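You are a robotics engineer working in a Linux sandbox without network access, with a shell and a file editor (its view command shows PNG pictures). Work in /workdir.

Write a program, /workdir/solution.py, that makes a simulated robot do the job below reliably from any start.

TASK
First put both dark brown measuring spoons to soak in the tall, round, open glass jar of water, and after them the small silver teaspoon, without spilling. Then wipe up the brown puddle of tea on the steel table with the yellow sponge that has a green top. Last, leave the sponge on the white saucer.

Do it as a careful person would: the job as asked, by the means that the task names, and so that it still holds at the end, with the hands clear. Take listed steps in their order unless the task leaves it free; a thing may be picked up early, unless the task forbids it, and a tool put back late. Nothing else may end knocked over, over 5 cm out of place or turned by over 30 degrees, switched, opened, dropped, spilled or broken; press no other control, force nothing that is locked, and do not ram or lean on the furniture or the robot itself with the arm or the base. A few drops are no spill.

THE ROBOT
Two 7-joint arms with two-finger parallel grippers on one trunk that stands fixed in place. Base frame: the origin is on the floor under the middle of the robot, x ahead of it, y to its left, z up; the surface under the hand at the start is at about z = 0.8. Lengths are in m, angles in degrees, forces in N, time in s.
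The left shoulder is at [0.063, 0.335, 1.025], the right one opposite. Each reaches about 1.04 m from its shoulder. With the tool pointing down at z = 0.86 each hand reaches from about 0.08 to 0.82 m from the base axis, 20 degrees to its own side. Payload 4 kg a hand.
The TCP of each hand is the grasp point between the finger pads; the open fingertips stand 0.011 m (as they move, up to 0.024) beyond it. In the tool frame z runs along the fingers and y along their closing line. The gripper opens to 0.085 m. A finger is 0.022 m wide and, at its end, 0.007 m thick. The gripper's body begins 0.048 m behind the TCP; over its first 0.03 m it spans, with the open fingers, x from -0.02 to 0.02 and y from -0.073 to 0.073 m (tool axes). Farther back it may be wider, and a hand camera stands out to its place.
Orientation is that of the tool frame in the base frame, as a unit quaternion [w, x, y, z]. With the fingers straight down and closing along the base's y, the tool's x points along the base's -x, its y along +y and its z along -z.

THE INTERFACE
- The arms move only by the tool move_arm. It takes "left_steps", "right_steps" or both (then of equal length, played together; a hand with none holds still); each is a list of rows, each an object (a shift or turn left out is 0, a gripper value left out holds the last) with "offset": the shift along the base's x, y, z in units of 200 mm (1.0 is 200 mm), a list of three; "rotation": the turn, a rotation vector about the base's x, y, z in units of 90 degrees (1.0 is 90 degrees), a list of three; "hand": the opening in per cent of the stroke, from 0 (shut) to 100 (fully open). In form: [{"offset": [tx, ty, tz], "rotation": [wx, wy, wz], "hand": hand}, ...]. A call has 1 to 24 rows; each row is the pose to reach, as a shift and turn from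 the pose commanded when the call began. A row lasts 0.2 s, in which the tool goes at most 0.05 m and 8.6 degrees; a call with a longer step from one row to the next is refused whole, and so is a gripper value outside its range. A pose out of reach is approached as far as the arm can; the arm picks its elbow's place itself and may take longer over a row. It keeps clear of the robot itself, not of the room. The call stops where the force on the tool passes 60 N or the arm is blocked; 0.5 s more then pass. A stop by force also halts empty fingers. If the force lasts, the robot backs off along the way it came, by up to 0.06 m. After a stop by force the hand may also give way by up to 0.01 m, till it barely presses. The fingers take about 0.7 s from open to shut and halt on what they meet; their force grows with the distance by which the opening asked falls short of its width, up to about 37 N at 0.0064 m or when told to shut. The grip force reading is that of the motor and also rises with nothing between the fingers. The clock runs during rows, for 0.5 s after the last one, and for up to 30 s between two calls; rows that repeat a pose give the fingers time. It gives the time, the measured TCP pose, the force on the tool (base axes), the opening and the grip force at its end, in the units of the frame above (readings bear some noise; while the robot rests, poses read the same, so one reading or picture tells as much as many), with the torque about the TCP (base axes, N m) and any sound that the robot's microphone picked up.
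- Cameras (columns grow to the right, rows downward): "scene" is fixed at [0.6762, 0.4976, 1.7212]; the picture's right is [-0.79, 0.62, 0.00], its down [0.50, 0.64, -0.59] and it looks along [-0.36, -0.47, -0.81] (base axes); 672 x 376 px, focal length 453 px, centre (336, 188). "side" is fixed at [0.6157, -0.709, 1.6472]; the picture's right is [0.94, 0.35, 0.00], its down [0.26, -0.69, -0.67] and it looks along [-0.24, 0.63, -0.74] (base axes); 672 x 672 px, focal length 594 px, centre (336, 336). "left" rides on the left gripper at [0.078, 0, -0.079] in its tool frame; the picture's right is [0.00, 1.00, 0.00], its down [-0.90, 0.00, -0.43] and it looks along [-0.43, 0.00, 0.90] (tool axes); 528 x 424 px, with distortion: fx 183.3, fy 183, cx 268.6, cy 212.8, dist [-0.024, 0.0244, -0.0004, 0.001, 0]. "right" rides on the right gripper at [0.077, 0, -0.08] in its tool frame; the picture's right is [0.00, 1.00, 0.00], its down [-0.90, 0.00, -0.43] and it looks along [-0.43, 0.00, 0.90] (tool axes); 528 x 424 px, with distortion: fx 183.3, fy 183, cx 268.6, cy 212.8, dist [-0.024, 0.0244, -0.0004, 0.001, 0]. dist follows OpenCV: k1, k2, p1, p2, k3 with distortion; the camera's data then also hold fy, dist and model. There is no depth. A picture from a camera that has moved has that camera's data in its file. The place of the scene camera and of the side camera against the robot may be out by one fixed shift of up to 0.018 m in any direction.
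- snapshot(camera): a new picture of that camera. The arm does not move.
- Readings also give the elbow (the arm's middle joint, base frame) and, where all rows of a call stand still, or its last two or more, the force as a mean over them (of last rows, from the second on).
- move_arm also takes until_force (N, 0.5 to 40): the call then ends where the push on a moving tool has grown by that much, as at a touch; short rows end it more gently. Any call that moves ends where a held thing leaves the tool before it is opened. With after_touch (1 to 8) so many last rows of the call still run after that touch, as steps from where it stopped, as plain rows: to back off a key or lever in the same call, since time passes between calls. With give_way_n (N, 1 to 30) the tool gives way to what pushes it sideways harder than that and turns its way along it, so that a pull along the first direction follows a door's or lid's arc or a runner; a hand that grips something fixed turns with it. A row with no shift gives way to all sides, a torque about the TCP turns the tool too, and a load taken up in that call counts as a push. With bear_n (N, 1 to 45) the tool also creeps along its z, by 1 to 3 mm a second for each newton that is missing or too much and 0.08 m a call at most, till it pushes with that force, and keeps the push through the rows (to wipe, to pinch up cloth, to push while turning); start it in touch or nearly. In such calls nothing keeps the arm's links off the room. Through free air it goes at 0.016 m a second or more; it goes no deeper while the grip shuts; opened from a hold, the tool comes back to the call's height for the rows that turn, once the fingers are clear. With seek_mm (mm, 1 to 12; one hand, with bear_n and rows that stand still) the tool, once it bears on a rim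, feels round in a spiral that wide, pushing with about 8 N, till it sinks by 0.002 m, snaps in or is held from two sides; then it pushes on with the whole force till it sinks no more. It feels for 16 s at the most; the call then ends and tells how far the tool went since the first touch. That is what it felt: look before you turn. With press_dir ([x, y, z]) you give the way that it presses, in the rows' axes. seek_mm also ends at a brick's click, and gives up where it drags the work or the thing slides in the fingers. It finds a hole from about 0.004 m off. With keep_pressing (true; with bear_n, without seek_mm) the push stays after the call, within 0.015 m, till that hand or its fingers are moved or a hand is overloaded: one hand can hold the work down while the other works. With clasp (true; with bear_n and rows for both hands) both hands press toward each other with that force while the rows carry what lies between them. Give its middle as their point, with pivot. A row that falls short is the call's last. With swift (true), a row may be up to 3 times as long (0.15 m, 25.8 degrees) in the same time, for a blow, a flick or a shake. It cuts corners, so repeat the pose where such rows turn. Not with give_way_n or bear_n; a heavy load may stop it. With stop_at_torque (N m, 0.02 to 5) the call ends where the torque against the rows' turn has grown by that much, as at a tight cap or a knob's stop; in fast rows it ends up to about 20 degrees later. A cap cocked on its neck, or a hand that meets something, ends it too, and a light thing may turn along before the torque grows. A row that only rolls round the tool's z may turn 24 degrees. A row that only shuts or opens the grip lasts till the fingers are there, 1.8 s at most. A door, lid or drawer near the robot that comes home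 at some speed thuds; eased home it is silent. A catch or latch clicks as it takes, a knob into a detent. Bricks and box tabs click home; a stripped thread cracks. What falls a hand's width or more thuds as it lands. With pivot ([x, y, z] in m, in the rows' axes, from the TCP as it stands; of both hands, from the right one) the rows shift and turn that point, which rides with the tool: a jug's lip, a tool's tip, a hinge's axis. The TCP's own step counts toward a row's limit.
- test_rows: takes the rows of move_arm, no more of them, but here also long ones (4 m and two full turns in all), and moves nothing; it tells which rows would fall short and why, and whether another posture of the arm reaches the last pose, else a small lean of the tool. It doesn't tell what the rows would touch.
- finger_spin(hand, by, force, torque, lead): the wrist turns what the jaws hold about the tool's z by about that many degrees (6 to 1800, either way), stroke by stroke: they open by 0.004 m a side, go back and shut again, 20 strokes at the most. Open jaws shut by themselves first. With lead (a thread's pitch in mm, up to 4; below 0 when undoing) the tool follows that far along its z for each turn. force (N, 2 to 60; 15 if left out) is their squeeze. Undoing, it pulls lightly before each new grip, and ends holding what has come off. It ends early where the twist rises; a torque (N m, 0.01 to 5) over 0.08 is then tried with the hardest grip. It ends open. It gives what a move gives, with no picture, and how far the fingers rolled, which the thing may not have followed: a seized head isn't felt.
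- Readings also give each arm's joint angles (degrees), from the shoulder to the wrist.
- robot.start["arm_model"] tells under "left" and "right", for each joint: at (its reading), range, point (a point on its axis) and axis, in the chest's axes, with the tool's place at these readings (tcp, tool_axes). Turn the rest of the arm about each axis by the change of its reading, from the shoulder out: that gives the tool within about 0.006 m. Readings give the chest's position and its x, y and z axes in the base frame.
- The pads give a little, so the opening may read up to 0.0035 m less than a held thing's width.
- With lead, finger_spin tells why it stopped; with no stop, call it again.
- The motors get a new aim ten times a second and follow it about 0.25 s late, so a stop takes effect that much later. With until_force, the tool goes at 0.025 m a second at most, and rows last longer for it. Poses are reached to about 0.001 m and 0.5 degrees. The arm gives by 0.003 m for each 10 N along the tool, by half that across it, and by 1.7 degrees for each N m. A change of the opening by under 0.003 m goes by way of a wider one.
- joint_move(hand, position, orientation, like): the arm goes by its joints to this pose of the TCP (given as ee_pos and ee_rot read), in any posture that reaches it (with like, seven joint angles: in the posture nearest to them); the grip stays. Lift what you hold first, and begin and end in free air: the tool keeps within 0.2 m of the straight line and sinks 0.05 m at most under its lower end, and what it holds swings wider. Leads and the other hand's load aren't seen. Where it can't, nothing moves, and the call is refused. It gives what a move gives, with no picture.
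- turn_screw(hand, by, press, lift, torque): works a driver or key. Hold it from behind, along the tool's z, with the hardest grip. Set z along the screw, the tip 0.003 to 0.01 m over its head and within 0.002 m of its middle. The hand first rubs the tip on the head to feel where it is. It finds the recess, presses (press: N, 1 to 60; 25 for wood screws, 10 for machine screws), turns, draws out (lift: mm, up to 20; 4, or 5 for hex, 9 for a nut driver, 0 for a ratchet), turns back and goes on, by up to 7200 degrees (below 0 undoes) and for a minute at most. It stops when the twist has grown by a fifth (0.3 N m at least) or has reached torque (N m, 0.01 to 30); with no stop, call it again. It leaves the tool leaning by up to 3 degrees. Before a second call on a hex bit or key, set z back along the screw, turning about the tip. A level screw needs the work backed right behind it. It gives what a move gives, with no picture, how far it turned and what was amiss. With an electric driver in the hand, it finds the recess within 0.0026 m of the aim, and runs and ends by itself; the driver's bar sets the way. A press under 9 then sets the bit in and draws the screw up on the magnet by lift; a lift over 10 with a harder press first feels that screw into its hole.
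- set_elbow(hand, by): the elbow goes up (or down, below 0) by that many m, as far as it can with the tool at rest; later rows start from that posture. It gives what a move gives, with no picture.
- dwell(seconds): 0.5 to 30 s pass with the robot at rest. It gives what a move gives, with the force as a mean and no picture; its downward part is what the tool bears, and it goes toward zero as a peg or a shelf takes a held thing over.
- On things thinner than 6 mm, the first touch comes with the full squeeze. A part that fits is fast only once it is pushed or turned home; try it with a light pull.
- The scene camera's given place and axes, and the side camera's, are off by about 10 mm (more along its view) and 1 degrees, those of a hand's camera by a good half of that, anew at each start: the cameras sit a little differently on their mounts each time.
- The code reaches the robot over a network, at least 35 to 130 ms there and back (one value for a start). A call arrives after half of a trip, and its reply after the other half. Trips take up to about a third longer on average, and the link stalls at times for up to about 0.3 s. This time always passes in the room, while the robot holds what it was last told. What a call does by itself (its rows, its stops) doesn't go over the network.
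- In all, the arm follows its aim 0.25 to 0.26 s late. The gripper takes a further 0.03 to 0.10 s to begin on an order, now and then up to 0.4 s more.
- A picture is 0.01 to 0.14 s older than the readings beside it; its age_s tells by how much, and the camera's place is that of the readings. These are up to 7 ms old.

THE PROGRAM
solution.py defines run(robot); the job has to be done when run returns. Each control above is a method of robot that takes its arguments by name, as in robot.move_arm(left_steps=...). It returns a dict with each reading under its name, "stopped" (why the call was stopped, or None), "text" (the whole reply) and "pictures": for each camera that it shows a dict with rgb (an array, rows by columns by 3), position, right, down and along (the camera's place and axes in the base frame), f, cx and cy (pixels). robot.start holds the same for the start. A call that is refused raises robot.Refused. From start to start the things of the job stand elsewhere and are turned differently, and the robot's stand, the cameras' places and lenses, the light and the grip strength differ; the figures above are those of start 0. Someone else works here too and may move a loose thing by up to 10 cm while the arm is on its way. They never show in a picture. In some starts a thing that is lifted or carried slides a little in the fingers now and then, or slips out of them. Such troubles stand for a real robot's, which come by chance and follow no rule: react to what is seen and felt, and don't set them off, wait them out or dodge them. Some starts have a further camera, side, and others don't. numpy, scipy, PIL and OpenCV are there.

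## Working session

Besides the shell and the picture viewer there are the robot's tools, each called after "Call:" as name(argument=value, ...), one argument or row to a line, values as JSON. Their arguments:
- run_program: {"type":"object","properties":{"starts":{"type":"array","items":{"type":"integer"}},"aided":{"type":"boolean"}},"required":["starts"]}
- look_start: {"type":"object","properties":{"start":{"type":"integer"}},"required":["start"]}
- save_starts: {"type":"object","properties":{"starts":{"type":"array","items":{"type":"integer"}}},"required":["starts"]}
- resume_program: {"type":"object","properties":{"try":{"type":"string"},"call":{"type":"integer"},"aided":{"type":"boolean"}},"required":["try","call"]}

Start 0 reads:
time: 0.0
left_ee_pos: [0.3382, 0.1648, 1.2297]
left_ee_rot: [0.0, 0.0, 1.0, 0.0]
left_force: [-0.4, 0.3, -0.8]
left_wrist_torque: [0.01, -0.03, -0.02]
left_opening: 0.0852
left_grasp_force: 0.0
left_joint angles: [30.4, 3.2, -0.1, 69.4, 0.0, 107.4, 149.6]
left_elbow: [0.0822, 0.3235, 1.4477]
right_ee_pos: [0.3625, -0.1004, 1.155]
right_ee_rot: [0.0, 0.0, 1.0, 0.0]
right_force: [-0.7, -0.1, -0.3]
right_wrist_torque: [0.02, -0.02, 0.01]
right_opening: 0.0852
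right_grasp_force: 0.0
right_joint angles: [36.7, 9.1, -0.4, 76.5, 0.1, 94.4, 142.9]
right_elbow: [0.1163, -0.295, 1.4401]
chest position: [-0.0002, -0.0001, 1.0247]
chest axes: [[1.0, 0.0, 0.0], [0.0, 1.0, 0.0], [0.0, 0.0, 1.0]]
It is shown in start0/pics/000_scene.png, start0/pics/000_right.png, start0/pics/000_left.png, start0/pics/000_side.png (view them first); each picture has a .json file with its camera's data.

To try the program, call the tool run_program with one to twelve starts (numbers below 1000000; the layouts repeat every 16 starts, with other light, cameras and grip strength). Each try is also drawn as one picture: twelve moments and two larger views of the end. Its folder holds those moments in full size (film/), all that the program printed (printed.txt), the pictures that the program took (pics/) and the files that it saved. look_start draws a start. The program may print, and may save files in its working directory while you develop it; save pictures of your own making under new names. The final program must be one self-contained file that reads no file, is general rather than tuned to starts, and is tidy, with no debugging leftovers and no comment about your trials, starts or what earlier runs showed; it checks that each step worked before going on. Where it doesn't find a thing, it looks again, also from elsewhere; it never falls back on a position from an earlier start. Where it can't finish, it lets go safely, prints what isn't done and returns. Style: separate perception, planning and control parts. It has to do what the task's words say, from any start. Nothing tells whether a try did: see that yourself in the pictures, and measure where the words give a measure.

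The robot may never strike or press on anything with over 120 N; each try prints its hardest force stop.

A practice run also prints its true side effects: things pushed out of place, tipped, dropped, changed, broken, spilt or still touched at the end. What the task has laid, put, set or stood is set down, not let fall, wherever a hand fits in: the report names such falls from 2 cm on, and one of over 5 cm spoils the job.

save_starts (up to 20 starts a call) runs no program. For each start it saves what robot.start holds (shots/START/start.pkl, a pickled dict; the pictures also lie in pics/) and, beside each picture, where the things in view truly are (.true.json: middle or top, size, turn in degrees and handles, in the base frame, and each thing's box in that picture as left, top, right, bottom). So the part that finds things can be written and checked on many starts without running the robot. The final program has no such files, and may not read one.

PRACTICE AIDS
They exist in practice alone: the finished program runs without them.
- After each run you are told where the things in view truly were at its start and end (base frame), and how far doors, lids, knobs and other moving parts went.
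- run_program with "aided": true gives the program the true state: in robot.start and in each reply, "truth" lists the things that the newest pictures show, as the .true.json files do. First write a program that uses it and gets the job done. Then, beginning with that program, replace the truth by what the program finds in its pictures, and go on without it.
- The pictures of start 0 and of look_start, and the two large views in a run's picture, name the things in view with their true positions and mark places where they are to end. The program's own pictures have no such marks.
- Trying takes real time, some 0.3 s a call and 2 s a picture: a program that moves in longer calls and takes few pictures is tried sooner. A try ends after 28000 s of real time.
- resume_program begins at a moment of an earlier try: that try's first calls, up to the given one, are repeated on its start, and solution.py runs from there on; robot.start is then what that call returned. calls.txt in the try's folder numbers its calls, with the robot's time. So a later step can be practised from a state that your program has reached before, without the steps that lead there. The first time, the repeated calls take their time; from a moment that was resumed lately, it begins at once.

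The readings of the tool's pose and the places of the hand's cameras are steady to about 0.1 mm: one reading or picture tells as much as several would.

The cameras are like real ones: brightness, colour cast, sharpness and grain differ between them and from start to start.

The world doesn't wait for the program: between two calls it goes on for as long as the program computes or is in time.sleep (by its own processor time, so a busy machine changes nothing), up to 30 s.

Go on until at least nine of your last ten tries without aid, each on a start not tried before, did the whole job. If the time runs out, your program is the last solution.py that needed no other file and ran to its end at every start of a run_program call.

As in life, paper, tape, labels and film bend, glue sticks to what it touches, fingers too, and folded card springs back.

```bash
cd /workdir; ls -laR . | head -60; nproc; free -g; python3 -c "import cv2, numpy, scipy; print(cv2.__version__, numpy.__version__, scipy.__version__)"; python3 --version; pip list 2>/dev/null
```

```text
.:
total 16
drwxr-xr-x  4 agent agent 4096 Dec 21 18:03 .
drwxr-xr-x 22 root  root  4096 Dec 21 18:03 ..
drwxr-xr-x  2 agent agent 4096 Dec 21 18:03 pics
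drwxr-xr-x  3 agent agent 4096 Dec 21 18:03 start0

./pics:
total 8
drwxr-xr-x 2 agent agent 4096 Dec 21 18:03 .
drwxr-xr-x 4 agent agent 4096 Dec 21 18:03 ..

./start0:
total 12
drwxr-xr-x 3 agent agent 4096 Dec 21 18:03 .
drwxr-xr-x 4 agent agent 4096 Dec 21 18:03 ..
drwxr-xr-x 2 agent agent 4096 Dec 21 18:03 pics

./start0/pics:
total 1376
drwxr-xr-x 2 agent agent   4096 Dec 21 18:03 .
drwxr-xr-x 3 agent agent   4096 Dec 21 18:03 ..
-rw-r--r-- 1 agent agent    270 Jan  1  1970 000_left.json
-rw-r--r-- 1 agent agent 266622 Jan  1  1970 000_left.png
-rw-r--r-- 1 agent agent    271 Jan  1  1970 000_right.json
-rw-r--r-- 1 agent agent 244659 Jan  1  1970 000_right.png
-rw-r--r-- 1 agent agent    197 Jan  1  1970 000_scene.json
-rw-r--r-- 1 agent agent 330829 Jan  1  1970 000_scene.png
-rw-r--r-- 1 agent agent    194 Jan  1  1970 000_side.json
-rw-r--r-- 1 agent agent 534391 Jan  1  1970 000_side.png
2
               total        used        free      shared  buff/cache   available
Mem:               3           0           3           0           0           3
Swap:              0           0           0
4.12.0 2.3.5 1.16.1
Python 3.13.15
```

View /workdir/start0/pics/000_scene.png

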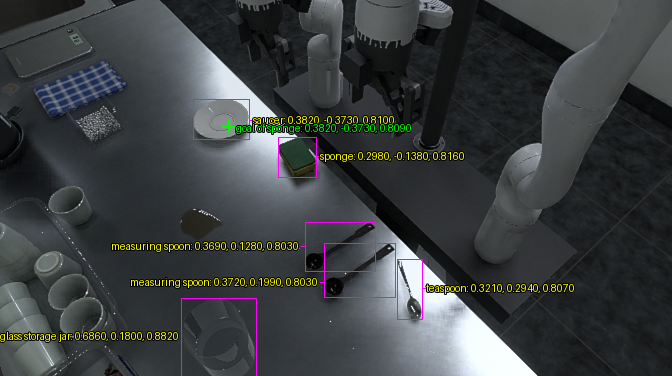

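View /workdir/start0/pics/000_side.png

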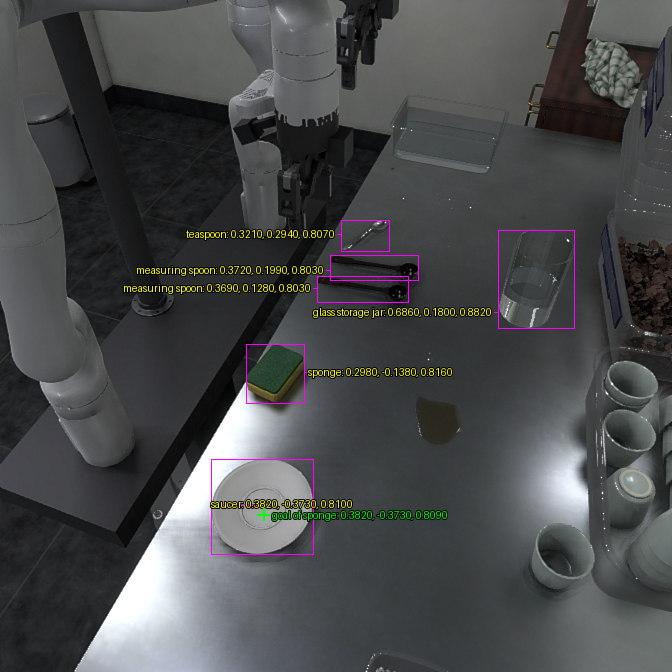

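View /workdir/start0/pics/000_left.png

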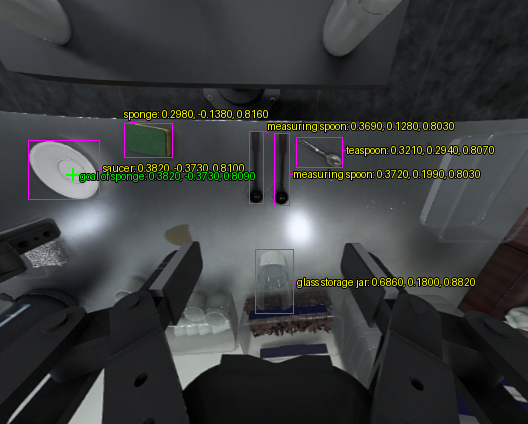

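View /workdir/start0/pics/000_right.png

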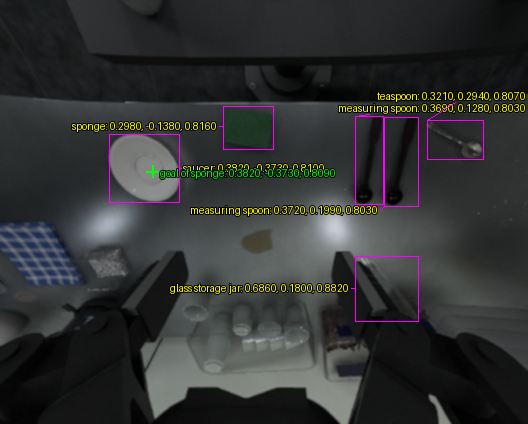

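Call:
save_starts(
  starts=[0,1,2,3,4,5,6,7,8,9,10,11,12,13,14,15],
)

```text
shots/0: start.pkl, pics/000_scene.true.json, pics/000_right.true.json, pics/000_left.true.json, pics/000_side.true.json
shots/1: start.pkl, pics/000_scene.true.json, pics/000_right.true.json, pics/000_left.true.json, pics/000_side.true.json
shots/2: start.pkl, pics/000_scene.true.json, pics/000_right.true.json, pics/000_left.true.json, pics/000_side.true.json
shots/3: start.pkl, pics/000_scene.true.json, pics/000_right.true.json, pics/000_left.true.json, pics/000_side.true.json
shots/4: start.pkl, pics/000_scene.true.json, pics/000_right.true.json, pics/000_left.true.json, pics/000_side.true.json
shots/5: start.pkl, pics/000_scene.true.json, pics/000_right.true.json, pics/000_left.true.json, pics/000_side.true.json
shots/6: start.pkl, pics/000_scene.true.json, pics/000_right.true.json, pics/000_left.true.json, pics/000_side.true.json
shots/7: start.pkl, pics/000_scene.true.json, pics/000_right.true.json, pics/000_left.true.json, pics/000_side.true.json
shots/8: start.pkl, pics/000_scene.true.json, pics/000_right.true.json, pics/000_left.true.json, pics/000_side.true.json
shots/9: start.pkl, pics/000_scene.true.json, pics/000_right.true.json, pics/000_left.true.json, pics/000_side.true.json
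shots/10: start.pkl, pics/000_scene.true.json, pics/000_right.true.json, pics/000_left.true.json, pics/000_side.true.json
shots/11: start.pkl, pics/000_scene.true.json, pics/000_right.true.json, pics/000_left.true.json, pics/000_side.true.json
shots/12: start.pkl, pics/000_scene.true.json, pics/000_right.true.json, pics/000_left.true.json, pics/000_side.true.json
shots/13: start.pkl, pics/000_scene.true.json, pics/000_right.true.json, pics/000_left.true.json, pics/000_side.true.json
shots/14: start.pkl, pics/000_scene.true.json, pics/000_right.true.json, pics/000_left.true.json, pics/000_side.true.json
shots/15: start.pkl, pics/000_scene.true.json, pics/000_right.true.json, pics/000_left.true.json, pics/000_side.true.json
```

```bash
cd /workdir; cat start0/pics/*.json; ls -R shots | head -40
```

```text
{"position": [0.2605, 0.1653, 1.3086], "right": [0.0011, 1.0, 0.0005], "down": [0.9029, -0.0012, 0.4298], "along": [0.4298, -0.0, -0.9029], "f": 183.3, "cx": 268.6, "cy": 212.8, "fy": 183.0, "dist": [-0.024, 0.0244, -0.0004, 0.001, 0], "model": "radial", "age_s": 0.041}{"position": [0.2855, -0.1005, 1.2346], "right": [0.0012, 1.0, 0.0007], "down": [0.903, -0.0014, 0.4297], "along": [0.4297, 0.0002, -0.903], "f": 183.3, "cx": 268.6, "cy": 212.8, "fy": 183.0, "dist": [-0.024, 0.0244, -0.0004, 0.001, 0], "model": "radial", "age_s": 0.048}{"position": [0.6762, 0.4976, 1.7212], "right": [-0.7884, 0.6151, 0.0], "down": [0.4964, 0.6363, -0.5906], "along": [-0.3633, -0.4656, -0.807], "f": 452.8, "cx": 336.0, "cy": 188.0, "age_s": 0.039}{"position": [0.6157, -0.709, 1.6472], "right": [0.9361, 0.3518, 0.0], "down": [0.26, -0.6919, -0.6736], "along": [-0.237, 0.6305, -0.7391], "f": 594.4, "cx": 336.0, "cy": 336.0, "age_s": 0.028}shots:
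0
1
10
11
12
13
14
15
2
3
4
5
6
7
8
9

shots/0:
pics
start.pkl

shots/0/pics:
000_left.json
000_left.png
000_left.true.json
000_right.json
000_right.png
000_right.true.json
000_scene.json
000_scene.png
000_scene.true.json
000_side.json
000_side.png
000_side.true.json

shots/1:
pics
start.pkl
```

```bash
cd /workdir; cat shots/0/pics/000_scene.true.json; echo; cat shots/0/pics/000_side.true.json; echo; python3 -c "
import pickle
d=pickle.load(open('shots/0/start.pkl','rb'))
for k,v in d.items():
    if k=='pictures':
        for c,p in v.items():
            print(c,{a:(b if a!='rgb' else b.shape) for a,b in p.items()})
    else: print(k,repr(v))
"
```

```text
{"time_s": 0.0, "things": [{"name": "measuring spoon", "centre": [0.372, 0.199, 0.803], "size": [0.19, 0.039, 0.022], "yaw": 0.0, "tilt": 6, "foot_top_z": [0.782, 0.824], "box": [324, 243, 395, 297]}, {"name": "glass storage jar", "centre": [0.686, 0.18, 0.882], "size": [0.1, 0.1, 0.164], "yaw": -151.0, "tilt": 0, "foot_top_z": [0.8, 0.964], "box": [181, 298, 256, 376]}, {"name": "measuring spoon", "centre": [0.369, 0.128, 0.803], "size": [0.19, 0.039, 0.022], "yaw": 0.0, "tilt": 6, "foot_top_z": [0.782, 0.824], "box": [305, 222, 375, 271]}, {"name": "teaspoon", "centre": [0.321, 0.294, 0.807], "size": [0.14, 0.029, 0.014], "yaw": 62.0, "tilt": 0, "foot_top_z": [0.8, 0.814], "handles": [[0.312, 0.277, 0.807]], "box": [397, 259, 422, 319]}, {"name": "sponge", "centre": [0.298, -0.138, 0.816], "corners": [[0.335, -0.098, 0.803], [0.275, -0.089, 0.803], [0.261, -0.178, 0.829], [0.321, -0.187, 0.803]], "top_z": 0.832, "box": [278, 137, 316, 177]}, {"name": "saucer", "centre": [0.382, -0.373, 0.81], "size": [0.15, 0.148, 0.02], "yaw": -66.0, "tilt": 0, "foot_top_z": [0.8, 0.82], "box": [193, 99, 249, 139]}]}
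{"time_s": 0.0, "things": [{"name": "measuring spoon", "centre": [0.372, 0.199, 0.803], "size": [0.19, 0.039, 0.022], "yaw": 0.0, "tilt": 6, "foot_top_z": [0.782, 0.824], "box": [330, 255, 418, 280]}, {"name": "glass storage jar", "centre": [0.686, 0.18, 0.882], "size": [0.1, 0.1, 0.164], "yaw": -151.0, "tilt": 0, "foot_top_z": [0.8, 0.964], "box": [498, 230, 574, 328]}, {"name": "measuring spoon", "centre": [0.369, 0.128, 0.803], "size": [0.19, 0.039, 0.022], "yaw": 0.0, "tilt": 6, "foot_top_z": [0.782, 0.824], "box": [317, 276, 408, 302]}, {"name": "teaspoon", "centre": [0.321, 0.294, 0.807], "size": [0.14, 0.029, 0.014], "yaw": 62.0, "tilt": 0, "foot_top_z": [0.8, 0.814], "handles": [[0.312, 0.277, 0.807]], "box": [341, 220, 389, 251]}, {"name": "sponge", "centre": [0.298, -0.138, 0.816], "corners": [[0.335, -0.098, 0.803], [0.275, -0.089, 0.803], [0.261, -0.178, 0.829], [0.321, -0.187, 0.803]], "top_z": 0.832, "box": [246, 344, 304, 403]}, {"name": "saucer", "centre": [0.382, -0.373, 0.81], "size": [0.15, 0.148, 0.02], "yaw": -66.0, "tilt": 0, "foot_top_z": [0.8, 0.82], "box": [211, 459, 313, 554]}]}
stopped None
text 'time: 0.0\nleft_ee_pos: [0.3382, 0.1648, 1.2297]\nleft_ee_rot: [0.0, 0.0, 1.0, 0.0]\nleft_force: [-0.4, 0.3, -0.8]\nleft_wrist_torque: [0.01, -0.03, -0.02]\nleft_opening: 0.0852\nleft_grasp_force: 0.0\nleft_joint angles: [30.4, 3.2, -0.1, 69.4, 0.0, 107.4, 149.6]\nleft_elbow: [0.0822, 0.3235, 1.4477]\nright_ee_pos: [0.3625, -0.1004, 1.155]\nright_ee_rot: [0.0, 0.0, 1.0, 0.0]\nright_force: [-0.7, -0.1, -0.3]\nright_wrist_torque: [0.02, -0.02, 0.01]\nright_opening: 0.0852\nright_grasp_force: 0.0\nright_joint angles: [36.7, 9.1, -0.4, 76.5, 0.1, 94.4, 142.9]\nright_elbow: [0.1163, -0.295, 1.4401]\nchest position: [-0.0002, -0.0001, 1.0247]\nchest axes: [[1.0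, 0.0, 0.0], [0.0, 1.0, 0.0], [0.0, 0.0, 1.0]]'
time 0.0
left_ee_pos [0.3382, 0.1648, 1.2297]
left_ee_rot [0.0, 0.0, 1.0, 0.0]
left_force [-0.4, 0.3, -0.8]
left_wrist_torque [0.01, -0.03, -0.02]
left_opening 0.0852
left_grasp_force 0.0
left_joint angles [30.4, 3.2, -0.1, 69.4, 0.0, 107.4, 149.6]
left_elbow [0.0822, 0.3235, 1.4477]
right_ee_pos [0.3625, -0.1004, 1.155]
right_ee_rot [0.0, 0.0, 1.0, 0.0]
right_force [-0.7, -0.1, -0.3]
right_wrist_torque [0.02, -0.02, 0.01]
right_opening 0.0852
right_grasp_force 0.0
right_joint angles [36.7, 9.1, -0.4, 76.5, 0.1, 94.4, 142.9]
right_elbow [0.1163, -0.295, 1.4401]
chest position [-0.0002, -0.0001, 1.0247]
chest axes [[1.0, 0.0, 0.0], [0.0, 1.0, 0.0], [0.0, 0.0, 1.0]]
scene {'position': array([0.6762, 0.4976, 1.7212]), 'right': array([-0.7884,  0.6151,  0.    ]), 'down': array([ 0.4964,  0.6363, -0.5906]), 'along': array([-0.3633, -0.4656, -0.807 ]), 'f': 452.8, 'cx': 336.0, 'cy': 188.0, 'age_s': 0.039, 'rgb': (376, 672, 3)}
right {'position': array([ 0.2855, -0.1005,  1.2346]), 'right': array([1.2e-03, 1.0e+00, 7.0e-04]), 'down': array([ 0.903 , -0.0014,  0.4297]), 'along': array([ 4.297e-01,  2.000e-04, -9.030e-01]), 'f': 183.3, 'cx': 268.6, 'cy': 212.8, 'fy': 183.0, 'dist': array([-0.024 ,  0.0244, -0.0004,  0.001 ,  0.    ]), 'model': 'radial', 'age_s': 0.048, 'rgb': (424, 528, 3)}
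left {'position': array([0.2605, 0.1653, 1.3086]), 'right': array([1.1e-03, 1.0e+00, 5.0e-04]), 'down': array([ 0.9029, -0.0012,  0.4298]), 'along': array([ 0.4298, -0.    , -0.9029]), 'f': 183.3, 'cx': 268.6, 'cy': 212.8, 'fy': 183.0, 'dist': array([-0.024 ,  0.0244, -0.0004,  0.001 ,  0.    ]), 'model': 'radial', 'age_s': 0.041, 'rgb': (424, 528, 3)}
side {'position': array([ 0.6157, -0.709 ,  1.6472]), 'right': array([0.9361, 0.3518, 0.    ]), 'down': array([ 0.26  , -0.6919, -0.6736]), 'along': array([-0.237 ,  0.6305, -0.7391]), 'f': 594.4, 'cx': 336.0, 'cy': 336.0, 'age_s': 0.028, 'rgb': (672, 672, 3)}
arm_model {'left': {'at': [30.37, 3.21, -0.07, 69.36, 0.0, 107.43, 149.56], 'range': [[-175.0, 175.0], [-126.0, 126.0], [-175.0, 175.0], [2.0, 145.0], [-175.0, 175.0], [-117.0, 117.0], [-175.0, 175.0]], 'point': [[0.06, 0.33, -0.1284], [0.0627, 0.3346, 0.0], [0.0761, 0.3342, 0.21], [0.083, 0.3227, 0.4201], [0.2512, 0.2165, 0.4825], [0.3383, 0.1651, 0.5143], [0.3382, 0.1649, 0.3468]], 'axis': [[0.0, 0.0, -1.0], [0.5056, 0.8627, 0.0], [0.0483, -0.0283, 0.9984], [0.5067, 0.8621, -0.0001], [0.8225, -0.4834, 0.2995], [0.5067, 0.8621, -0.0001], [0.0, -0.0001, -1.0]], 'slides': [False, False, False, False, False, False, False], 'tcp': [0.3382, 0.1649, 0.2048], 'tool_axes': [[-1.0, 0.0001, 0.0], [0.0001, 1.0, -0.0001], [0.0, -0.0001, -1.0]]}, 'right': {'at': [36.67, 9.07, -0.4, 76.53, 0.05, 94.41, 142.93], 'range': [[-175.0, 175.0], [-126.0, 126.0], [-175.0, 175.0], [2.0, 145.0], [-175.0, 175.0], [-117.0, 117.0], [-175.0, 175.0]], 'point': [[0.06, -0.33, -0.1284], [0.0632, -0.3343, 0.0], [0.0936, -0.3196, 0.2077], [0.1164, -0.2947, 0.4155], [0.2784, -0.1644, 0.4315], [0.3626, -0.1006, 0.4396], [0.3624, -0.1004, 0.2722]], 'axis': [[0.0, 0.0, 1.0], [-0.5971, 0.8021, 0.0], [-0.1265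, -0.0941, -0.9875], [-0.6027, 0.798, 0.0011], [-0.7957, -0.6009, -0.0768], [-0.6027, 0.798, 0.0002], [0.0002, -0.0001, 1.0]], 'slides': [False, False, False, False, False, False, False], 'tcp': [0.3624, -0.1004, 0.1301], 'tool_axes': [[-1.0, 0.0001, 0.0002], [0.0001, 1.0, 0.0001], [-0.0002, 0.0001, -1.0]]}}
```

```bash
cd /workdir; cat > mont.py <<'E'
import sys,cv2,numpy as np
def montage(files,cols,scale=1.0,labels=None):
    ims=[cv2.imread(f) if isinstance(f,str) else f for f in files]
    ims=[cv2.resize(i,None,fx=scale,fy=scale,interpolation=cv2.INTER_CUBIC if scale>1 else cv2.INTER_AREA) for i in ims]
    h=max(i.shape[0] for i in ims);w=max(i.shape[1] for i in ims)
    rows=(len(ims)+cols-1)//cols
    M=np.zeros((rows*h,cols*w,3),np.uint8)
    for k,i in enumerate(ims):
        if i.ndim==2:i=cv2.cvtColor(i,cv2.COLOR_GRAY2BGR)
        i=i.copy()
        if labels: cv2.putText(i,str(labels[k]),(4,16),0,0.55,(0,255,255),1)
        M[k//cols*h:k//cols*h+i.shape[0],k%cols*w:k%cols*w+i.shape[1]]=i
    return M
E
mkdir -p v; python3 -c "
from mont import *
for a in (0,8):
  cv2.imwrite(f'v/scene{a}.png',montage([f'shots/{i}/pics/000_scene.png' for i in range(a,a+8)],2,1,list(range(a,a+8))))
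for a in (0,4,8,12):
  cv2.imwrite(f'v/side{a}.png',montage([f'shots/{i}/pics/000_side.png' for i in range(a,a+4)],2,1,list(range(a,a+4))))
"
```

```text
(no output)
```

View /workdir/v/scene0.png

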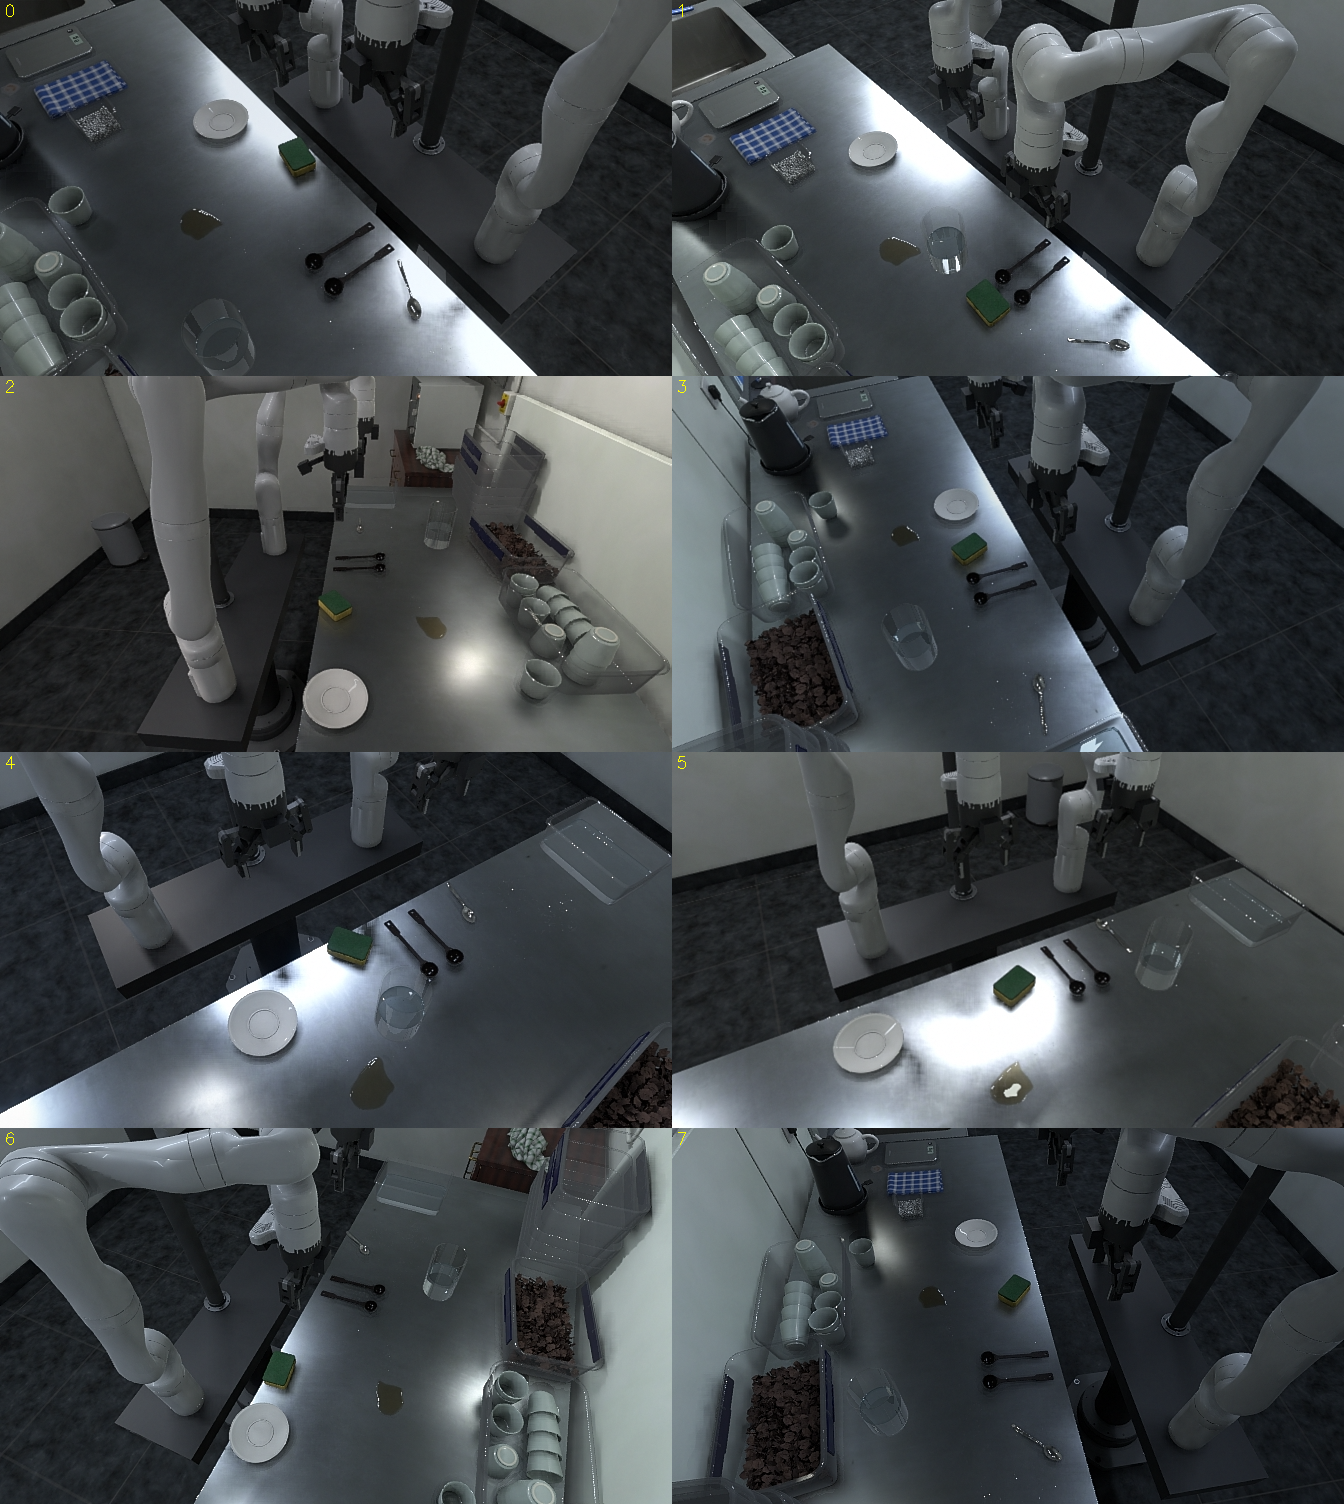

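View /workdir/v/scene8.png

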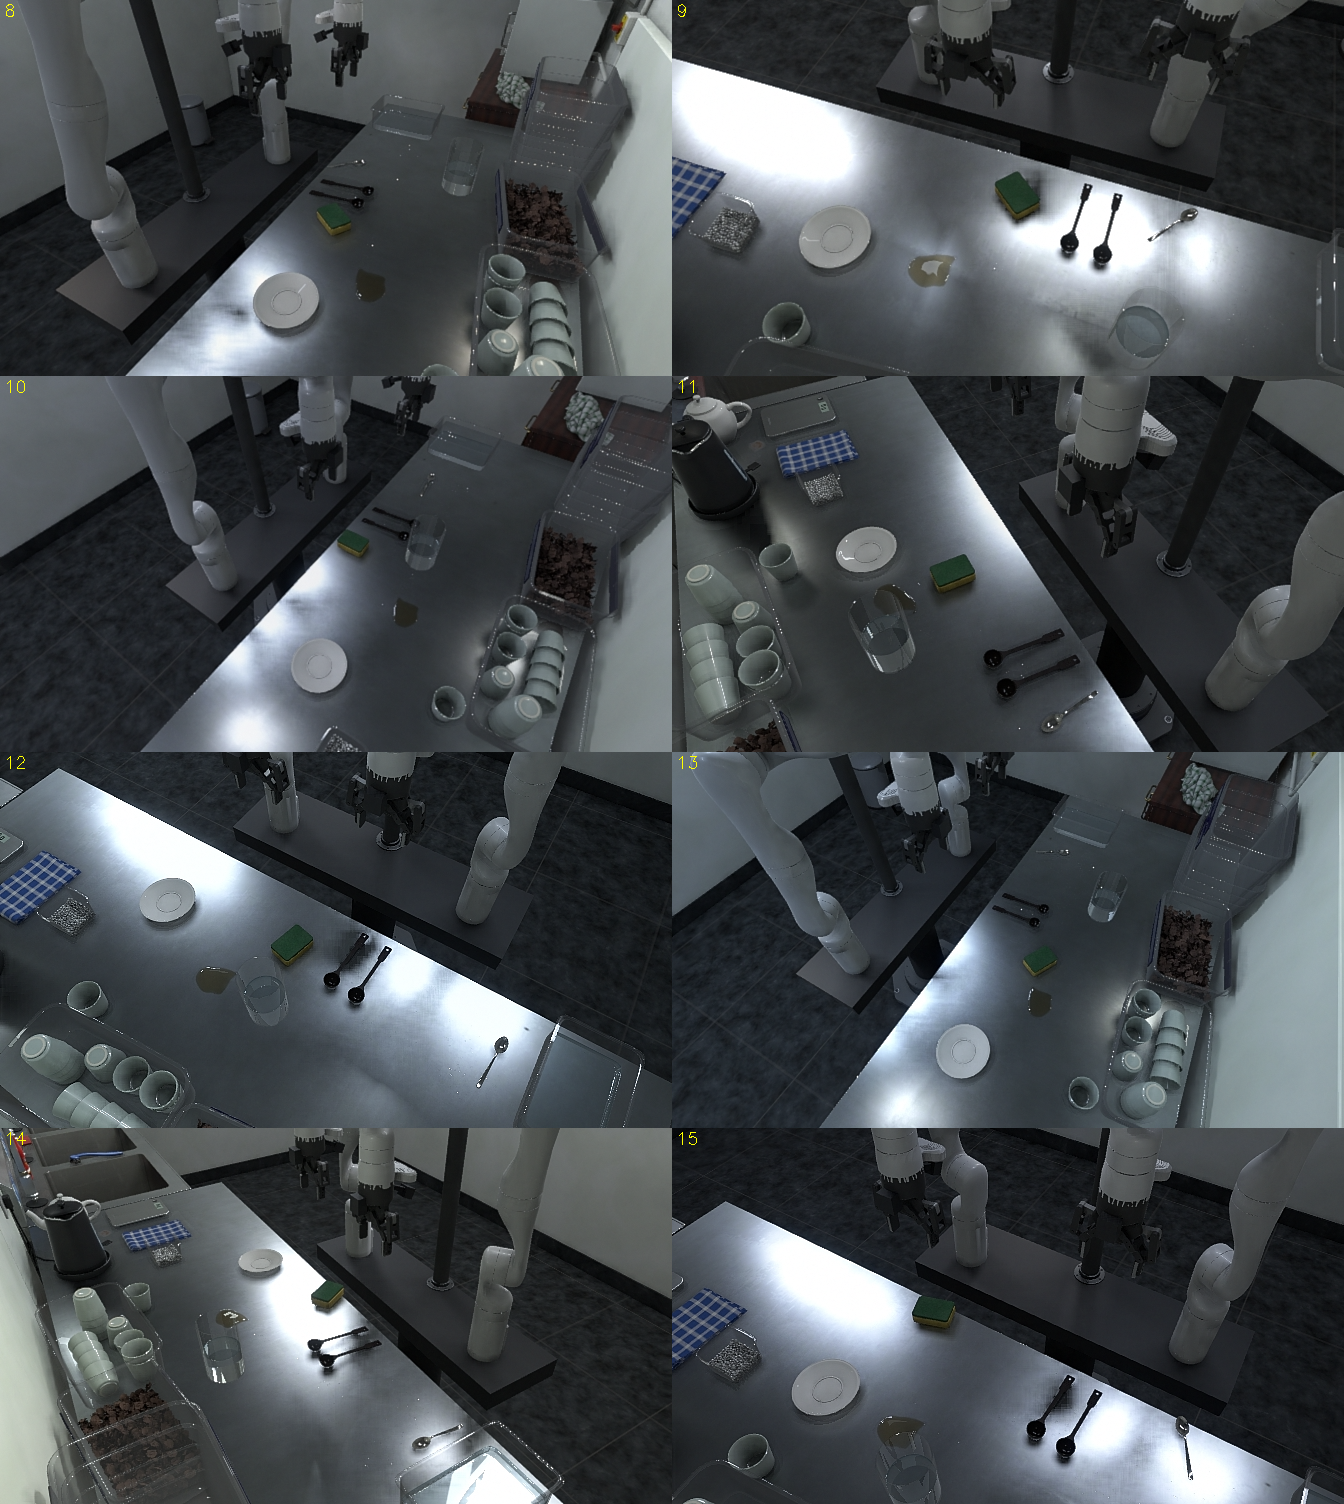

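```bash
cd /workdir; python3 -c "
import json,pickle,glob
for i in range(16):
    T={}
    d=pickle.load(open(f'shots/{i}/start.pkl','rb'))
    print('---',i,d['left_ee_pos'],d['right_ee_pos'],list(d['pictures']), d['pictures']['scene']['position'], d['pictures']['side']['position'])
    for f in glob.glob(f'shots/{i}/pics/*.true.json'):
        for t in json.load(open(f))['things']:
            T[(t['name'],tuple(t['centre']))]=t
    for k in sorted(T):
        t=T[k]; print('  ',t['name'],t['centre'],t.get('size'),t.get('yaw'),t.get('tilt'),t.get('foot_top_z',t.get('top_z')))
"
```

```text
--- 0 [0.3382, 0.1648, 1.2297] [0.3625, -0.1004, 1.155] ['scene', 'right', 'left', 'side'] [0.6762 0.4976 1.7212] [ 0.6157 -0.709   1.6472]
   glass storage jar [0.686, 0.18, 0.882] [0.1, 0.1, 0.164] -151.0 0 [0.8, 0.964]
   measuring spoon [0.369, 0.128, 0.803] [0.19, 0.039, 0.022] 0.0 6 [0.782, 0.824]
   measuring spoon [0.372, 0.199, 0.803] [0.19, 0.039, 0.022] 0.0 6 [0.782, 0.824]
   saucer [0.382, -0.373, 0.81] [0.15, 0.148, 0.02] -66.0 0 [0.8, 0.82]
   sponge [0.298, -0.138, 0.816] None None None 0.832
   teaspoon [0.321, 0.294, 0.807] [0.14, 0.029, 0.014] 62.0 0 [0.8, 0.814]
--- 1 [0.4204, 0.1855, 1.155] [0.3639, -0.0959, 1.1551] ['scene', 'right', 'left', 'side'] [0.752  0.4952 1.7871] [ 0.8303 -0.3933  1.8596]
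   glass storage jar [0.502, -0.013, 0.882] [0.1, 0.1, 0.164] 173.0 0 [0.8, 0.964]
   measuring spoon [0.37, 0.128, 0.803] [0.19, 0.039, 0.022] 0.0 6 [0.782, 0.824]
   measuring spoon [0.373, 0.199, 0.803] [0.19, 0.039, 0.022] 0.0 6 [0.782, 0.824]
   saucer [0.438, -0.464, 0.81] [0.15, 0.148, 0.02] -74.0 0 [0.8, 0.82]
   sponge [0.513, 0.152, 0.816] None None None 0.832
   teaspoon [0.392, 0.393, 0.807] [0.14, 0.029, 0.014] 129.0 0 [0.8, 0.814]
--- 2 [0.4055, 0.2166, 1.1553] [0.365, -0.0904, 1.1551] ['scene', 'right', 'left', 'side'] [ 0.4069 -0.8223  1.514 ] [0.7952 0.8151 1.5137]
   glass storage jar [0.726, 0.331, 0.882] [0.1, 0.1, 0.164] -95.0 0 [0.8, 0.964]
   measuring spoon [0.419, 0.128, 0.803] [0.19, 0.039, 0.022] 0.0 6 [0.782, 0.824]
   measuring spoon [0.422, 0.199, 0.803] [0.19, 0.039, 0.022] 0.0 6 [0.782, 0.824]
   saucer [0.375, -0.381, 0.81] [0.15, 0.148, 0.02] -90.0 0 [0.8, 0.82]
   sponge [0.348, -0.073, 0.816] None None None 0.832
   teaspoon [0.416, 0.455, 0.807] [0.14, 0.029, 0.014] -89.0 0 [0.8, 0.814]
--- 3 [0.3775, 0.2623, 1.1951] [0.3661, -0.0866, 1.155] ['scene', 'right', 'left', 'side'] [0.638  0.6922 1.7273] [ 1.0085 -0.8172  1.7249]
   glass storage jar [0.695, 0.229, 0.882] [0.1, 0.1, 0.164] 52.0 0 [0.8, 0.964]
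   measuring spoon [0.419, 0.078, 0.803] [0.19, 0.039, 0.022] 0.0 6 [0.782, 0.824]
   measuring spoon [0.422, 0.149, 0.803] [0.19, 0.039, 0.022] 0.0 6 [0.782, 0.824]
   saucer [0.444, -0.228, 0.81] [0.15, 0.148, 0.02] 109.0 0 [0.8, 0.82]
   sponge [0.466, -0.032, 0.816] None None None 0.832
   teaspoon [0.461, 0.465, 0.807] [0.14, 0.029, 0.014] -108.0 0 [0.8, 0.814]
--- 4 [0.3783, 0.2614, 1.1551] [0.3663, -0.0858, 1.1781] ['scene', 'right', 'left', 'side'] [ 0.8284 -0.2588  1.7349] [0.7253 0.4615 1.735 ]
   glass storage jar [0.6, 0.05, 0.882] [0.1, 0.1, 0.164] 64.0 0 [0.8, 0.964]
   measuring spoon [0.47, 0.178, 0.803] [0.19, 0.039, 0.022] 0.0 6 [0.782, 0.824]
   measuring spoon [0.473, 0.249, 0.803] [0.19, 0.039, 0.022] 0.0 6 [0.782, 0.824]
   saucer [0.456, -0.202, 0.81] [0.15, 0.148, 0.02] 23.0 0 [0.8, 0.82]
   sponge [0.393, 0.058, 0.816] None None None 0.832
   teaspoon [0.423, 0.37, 0.807] [0.14, 0.029, 0.014] -13.0 0 [0.8, 0.814]
--- 5 [0.4245, 0.1766, 1.155] [0.3611, -0.1053, 1.1551] ['scene', 'right', 'left', 'side'] [ 1.0131 -0.3683  1.6627] [0.6568 0.5632 1.6541]
   glass storage jar [0.539, 0.283, 0.882] [0.1, 0.1, 0.164] -155.0 0 [0.8, 0.964]
   measuring spoon [0.42, 0.078, 0.803] [0.19, 0.039, 0.022] 0.0 6 [0.782, 0.824]
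   measuring spoon [0.423, 0.149, 0.803] [0.19, 0.039, 0.022] 0.0 6 [0.782, 0.824]
   saucer [0.418, -0.415, 0.81] [0.15, 0.148, 0.02] 133.0 0 [0.8, 0.82]
   sponge [0.417, -0.056, 0.816] None None None 0.832
   teaspoon [0.376, 0.276, 0.807] [0.14, 0.029, 0.014] -172.0 0 [0.8, 0.814]
--- 6 [0.3289, 0.1825, 1.215] [0.3576, -0.1159, 1.1549] ['scene', 'right', 'left', 'side'] [ 0.5884 -0.5265  1.7652] [0.643  0.7044 1.581 ]
   glass storage jar [0.619, 0.288, 0.882] [0.1, 0.1, 0.164] 142.0 0 [0.8, 0.964]
   measuring spoon [0.37, 0.128, 0.803] [0.19, 0.039, 0.022] 0.0 6 [0.782, 0.824]
   measuring spoon [0.373, 0.199, 0.803] [0.19, 0.039, 0.022] 0.0 6 [0.782, 0.824]
   saucer [0.314, -0.344, 0.81] [0.15, 0.148, 0.02] 3.0 0 [0.8, 0.82]
   sponge [0.282, -0.172, 0.816] None None None 0.832
   teaspoon [0.302, 0.382, 0.807] [0.14, 0.029, 0.014] -36.0 0 [0.8, 0.814]
--- 7 [0.3315, 0.1778, 1.2129] [0.3397, -0.1618, 1.2097] ['scene', 'right', 'left', 'side'] [0.5861 0.59   1.7099] [ 0.9013 -0.5136  1.781 ]
   glass storage jar [0.805, 0.2, 0.882] [0.1, 0.1, 0.164] 140.0 0 [0.8, 0.964]
   measuring spoon [0.47, 0.078, 0.803] [0.19, 0.039, 0.022] 0.0 6 [0.782, 0.824]
   measuring spoon [0.473, 0.149, 0.803] [0.19, 0.039, 0.022] 0.0 6 [0.782, 0.824]
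   saucer [0.521, -0.435, 0.81] [0.15, 0.148, 0.02] -1.0 0 [0.8, 0.82]
   sponge [0.432, -0.153, 0.816] None None None 0.832
   teaspoon [0.458, 0.314, 0.807] [0.14, 0.029, 0.014] 134.0 0 [0.8, 0.814]
--- 8 [0.3952, 0.2348, 1.1551] [0.3666, -0.084, 1.1989] ['scene', 'right', 'left', 'side'] [ 0.8049 -0.6557  1.5132] [0.6924 0.6899 1.6459]
   glass storage jar [0.742, 0.368, 0.882] [0.1, 0.1, 0.164] -103.0 0 [0.8, 0.964]
   measuring spoon [0.42, 0.128, 0.803] [0.19, 0.039, 0.022] 0.0 6 [0.782, 0.824]
   measuring spoon [0.423, 0.199, 0.803] [0.19, 0.039, 0.022] 0.0 6 [0.782, 0.824]
   saucer [0.488, -0.26, 0.81] [0.15, 0.148, 0.02] 178.0 0 [0.8, 0.82]
   sponge [0.459, 0.033, 0.816] None None None 0.832
   teaspoon [0.361, 0.323, 0.807] [0.14, 0.029, 0.014] 35.0 0 [0.8, 0.814]
--- 9 [0.3621, 0.2834, 1.2062] [0.4584, -0.0365, 1.155] ['scene', 'right', 'left', 'side'] [1.0042 0.2109 1.7993] [0.8058 0.7694 2.0712]
   glass storage jar [0.651, 0.35, 0.882] [0.1, 0.1, 0.164] 20.0 0 [0.8, 0.964]
   measuring spoon [0.42, 0.178, 0.803] [0.19, 0.039, 0.022] 0.0 6 [0.782, 0.824]
   measuring spoon [0.423, 0.249, 0.803] [0.19, 0.039, 0.022] 0.0 6 [0.782, 0.824]
   saucer [0.641, -0.293, 0.81] [0.15, 0.148, 0.02] 93.0 0 [0.8, 0.82]
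   sponge [0.416, 0.035, 0.816] None None None 0.832
   teaspoon [0.371, 0.377, 0.807] [0.14, 0.029, 0.014] 141.0 0 [0.8, 0.814]
--- 10 [0.3988, 0.2286, 1.155] [0.3522, -0.1326, 1.1551] ['scene', 'right', 'left', 'side'] [ 0.7667 -0.656   1.7298] [0.861  0.6483 1.674 ]
   glass storage jar [0.581, 0.08, 0.882] [0.1, 0.1, 0.164] 170.0 0 [0.8, 0.964]
   measuring spoon [0.42, 0.128, 0.803] [0.19, 0.039, 0.022] 0.0 6 [0.782, 0.824]
   measuring spoon [0.423, 0.199, 0.803] [0.19, 0.039, 0.022] 0.0 6 [0.782, 0.824]
   saucer [0.526, -0.405, 0.81] [0.15, 0.148, 0.02] -67.0 0 [0.8, 0.82]
   sponge [0.365, 0.003, 0.816] None None None 0.832
   teaspoon [0.434, 0.432, 0.807] [0.14, 0.029, 0.014] 96.0 0 [0.8, 0.814]
--- 11 [0.3484, 0.1423, 1.2067] [0.3236, -0.1917, 1.226] ['scene', 'right', 'left', 'side'] [0.666  0.5137 1.721 ] [0.8379 0.9955 2.2693]
   glass storage jar [0.677, -0.038, 0.882] [0.1, 0.1, 0.164] 152.0 0 [0.8, 0.964]
   measuring spoon [0.42, 0.078, 0.803] [0.19, 0.039, 0.022] 0.0 6 [0.782, 0.824]
   measuring spoon [0.423, 0.149, 0.803] [0.19, 0.039, 0.022] 0.0 6 [0.782, 0.824]
   saucer [0.65, -0.336, 0.81] [0.15, 0.148, 0.02] 162.0 0 [0.8, 0.82]
   sponge [0.485, -0.171, 0.816] None None None 0.832
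   teaspoon [0.4, 0.24, 0.807] [0.14, 0.029, 0.014] 9.0 0 [0.8, 0.814]
--- 12 [0.345, 0.1499, 1.2119] [0.3496, -0.139, 1.1763] ['scene', 'right', 'left', 'side'] [0.924  0.4123 1.8612] [ 0.8204 -0.4434  1.8604]
   glass storage jar [0.628, 0.034, 0.882] [0.1, 0.1, 0.164] 119.0 0 [0.8, 0.964]
   measuring spoon [0.42, 0.128, 0.803] [0.19, 0.039, 0.022] 0.0 6 [0.782, 0.824]
   measuring spoon [0.423, 0.199, 0.803] [0.19, 0.039, 0.022] 0.0 6 [0.782, 0.824]
   saucer [0.523, -0.381, 0.81] [0.15, 0.148, 0.02] -146.0 0 [0.8, 0.82]
   sponge [0.46, -0.012, 0.816] None None None 0.832
   teaspoon [0.469, 0.539, 0.807] [0.14, 0.029, 0.014] 176.0 0 [0.8, 0.814]
--- 13 [0.3374, 0.1665, 1.2321] [0.3482, -0.142, 1.2144] ['scene', 'right', 'left', 'side'] [ 0.7912 -0.5909  1.801 ] [0.874  1.0684 1.7549]
   glass storage jar [0.731, 0.252, 0.882] [0.1, 0.1, 0.164] -31.0 0 [0.8, 0.964]
   measuring spoon [0.47, 0.078, 0.803] [0.19, 0.039, 0.022] 0.0 6 [0.782, 0.824]
   measuring spoon [0.473, 0.149, 0.803] [0.19, 0.039, 0.022] 0.0 6 [0.782, 0.824]
   saucer [0.566, -0.416, 0.81] [0.15, 0.148, 0.02] 67.0 0 [0.8, 0.82]
   sponge [0.628, -0.05, 0.816] None None None 0.832
   teaspoon [0.445, 0.451, 0.807] [0.14, 0.029, 0.014] 23.0 0 [0.8, 0.814]
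--- 14 [0.3888, 0.2456, 1.1552] [0.3681, -0.0766, 1.1549] ['scene', 'right', 'left', 'side'] [0.9635 1.0712 1.7315] [ 0.7021 -0.7513  1.5492]
   glass storage jar [0.729, 0.08, 0.882] [0.1, 0.1, 0.164] -165.0 0 [0.8, 0.964]
   measuring spoon [0.42, 0.128, 0.803] [0.19, 0.039, 0.022] 0.0 6 [0.782, 0.824]
   measuring spoon [0.423, 0.199, 0.803] [0.19, 0.039, 0.022] 0.0 6 [0.782, 0.824]
   saucer [0.438, -0.348, 0.81] [0.15, 0.148, 0.02] -26.0 0 [0.8, 0.82]
   sponge [0.346, -0.058, 0.816] None None None 0.832
   teaspoon [0.403, 0.536, 0.807] [0.14, 0.029, 0.014] -3.0 0 [0.8, 0.814]
--- 15 [0.338, 0.1654, 1.2027] [0.4145, -0.199, 1.1554] ['scene', 'right', 'left', 'side'] [0.9835 0.3515 1.8222] [ 0.9605 -0.3684  1.8191]
   glass storage jar [0.727, -0.009, 0.882] [0.1, 0.1, 0.164] 5.0 0 [0.8, 0.964]
   measuring spoon [0.419, 0.128, 0.803] [0.19, 0.039, 0.022] 0.0 6 [0.782, 0.824]
   measuring spoon [0.422, 0.199, 0.803] [0.19, 0.039, 0.022] 0.0 6 [0.782, 0.824]
   saucer [0.643, -0.326, 0.81] [0.15, 0.148, 0.02] 133.0 0 [0.8, 0.82]
   sponge [0.34, -0.252, 0.816] None None None 0.832
   teaspoon [0.36, 0.411, 0.807] [0.14, 0.029, 0.014] -151.0 0 [0.8, 0.814]
```

```bash
cd /workdir; python3 -c "
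from mont import *
cv2.imwrite(f'v/left0.png',montage([f'shots/{i}/pics/000_left.png' for i in range(0,9)],3,1,list(range(0,9))))
cv2.imwrite(f'v/right0.png',montage([f'shots/{i}/pics/000_right.png' for i in range(7,16)],3,1,list(range(7,16))))
im=cv2.imread('shots/0/pics/000_side.png')
a=im[200:340,300:600]; 
a=np.clip(255*(a/255.)**0.7,0,255).astype(np.uint8)
cv2.imwrite('v/a.png',cv2.resize(a,None,fx=4.5,fy=4.5,interpolation=cv2.INTER_CUBIC))
"
```

```text
(no output)
```

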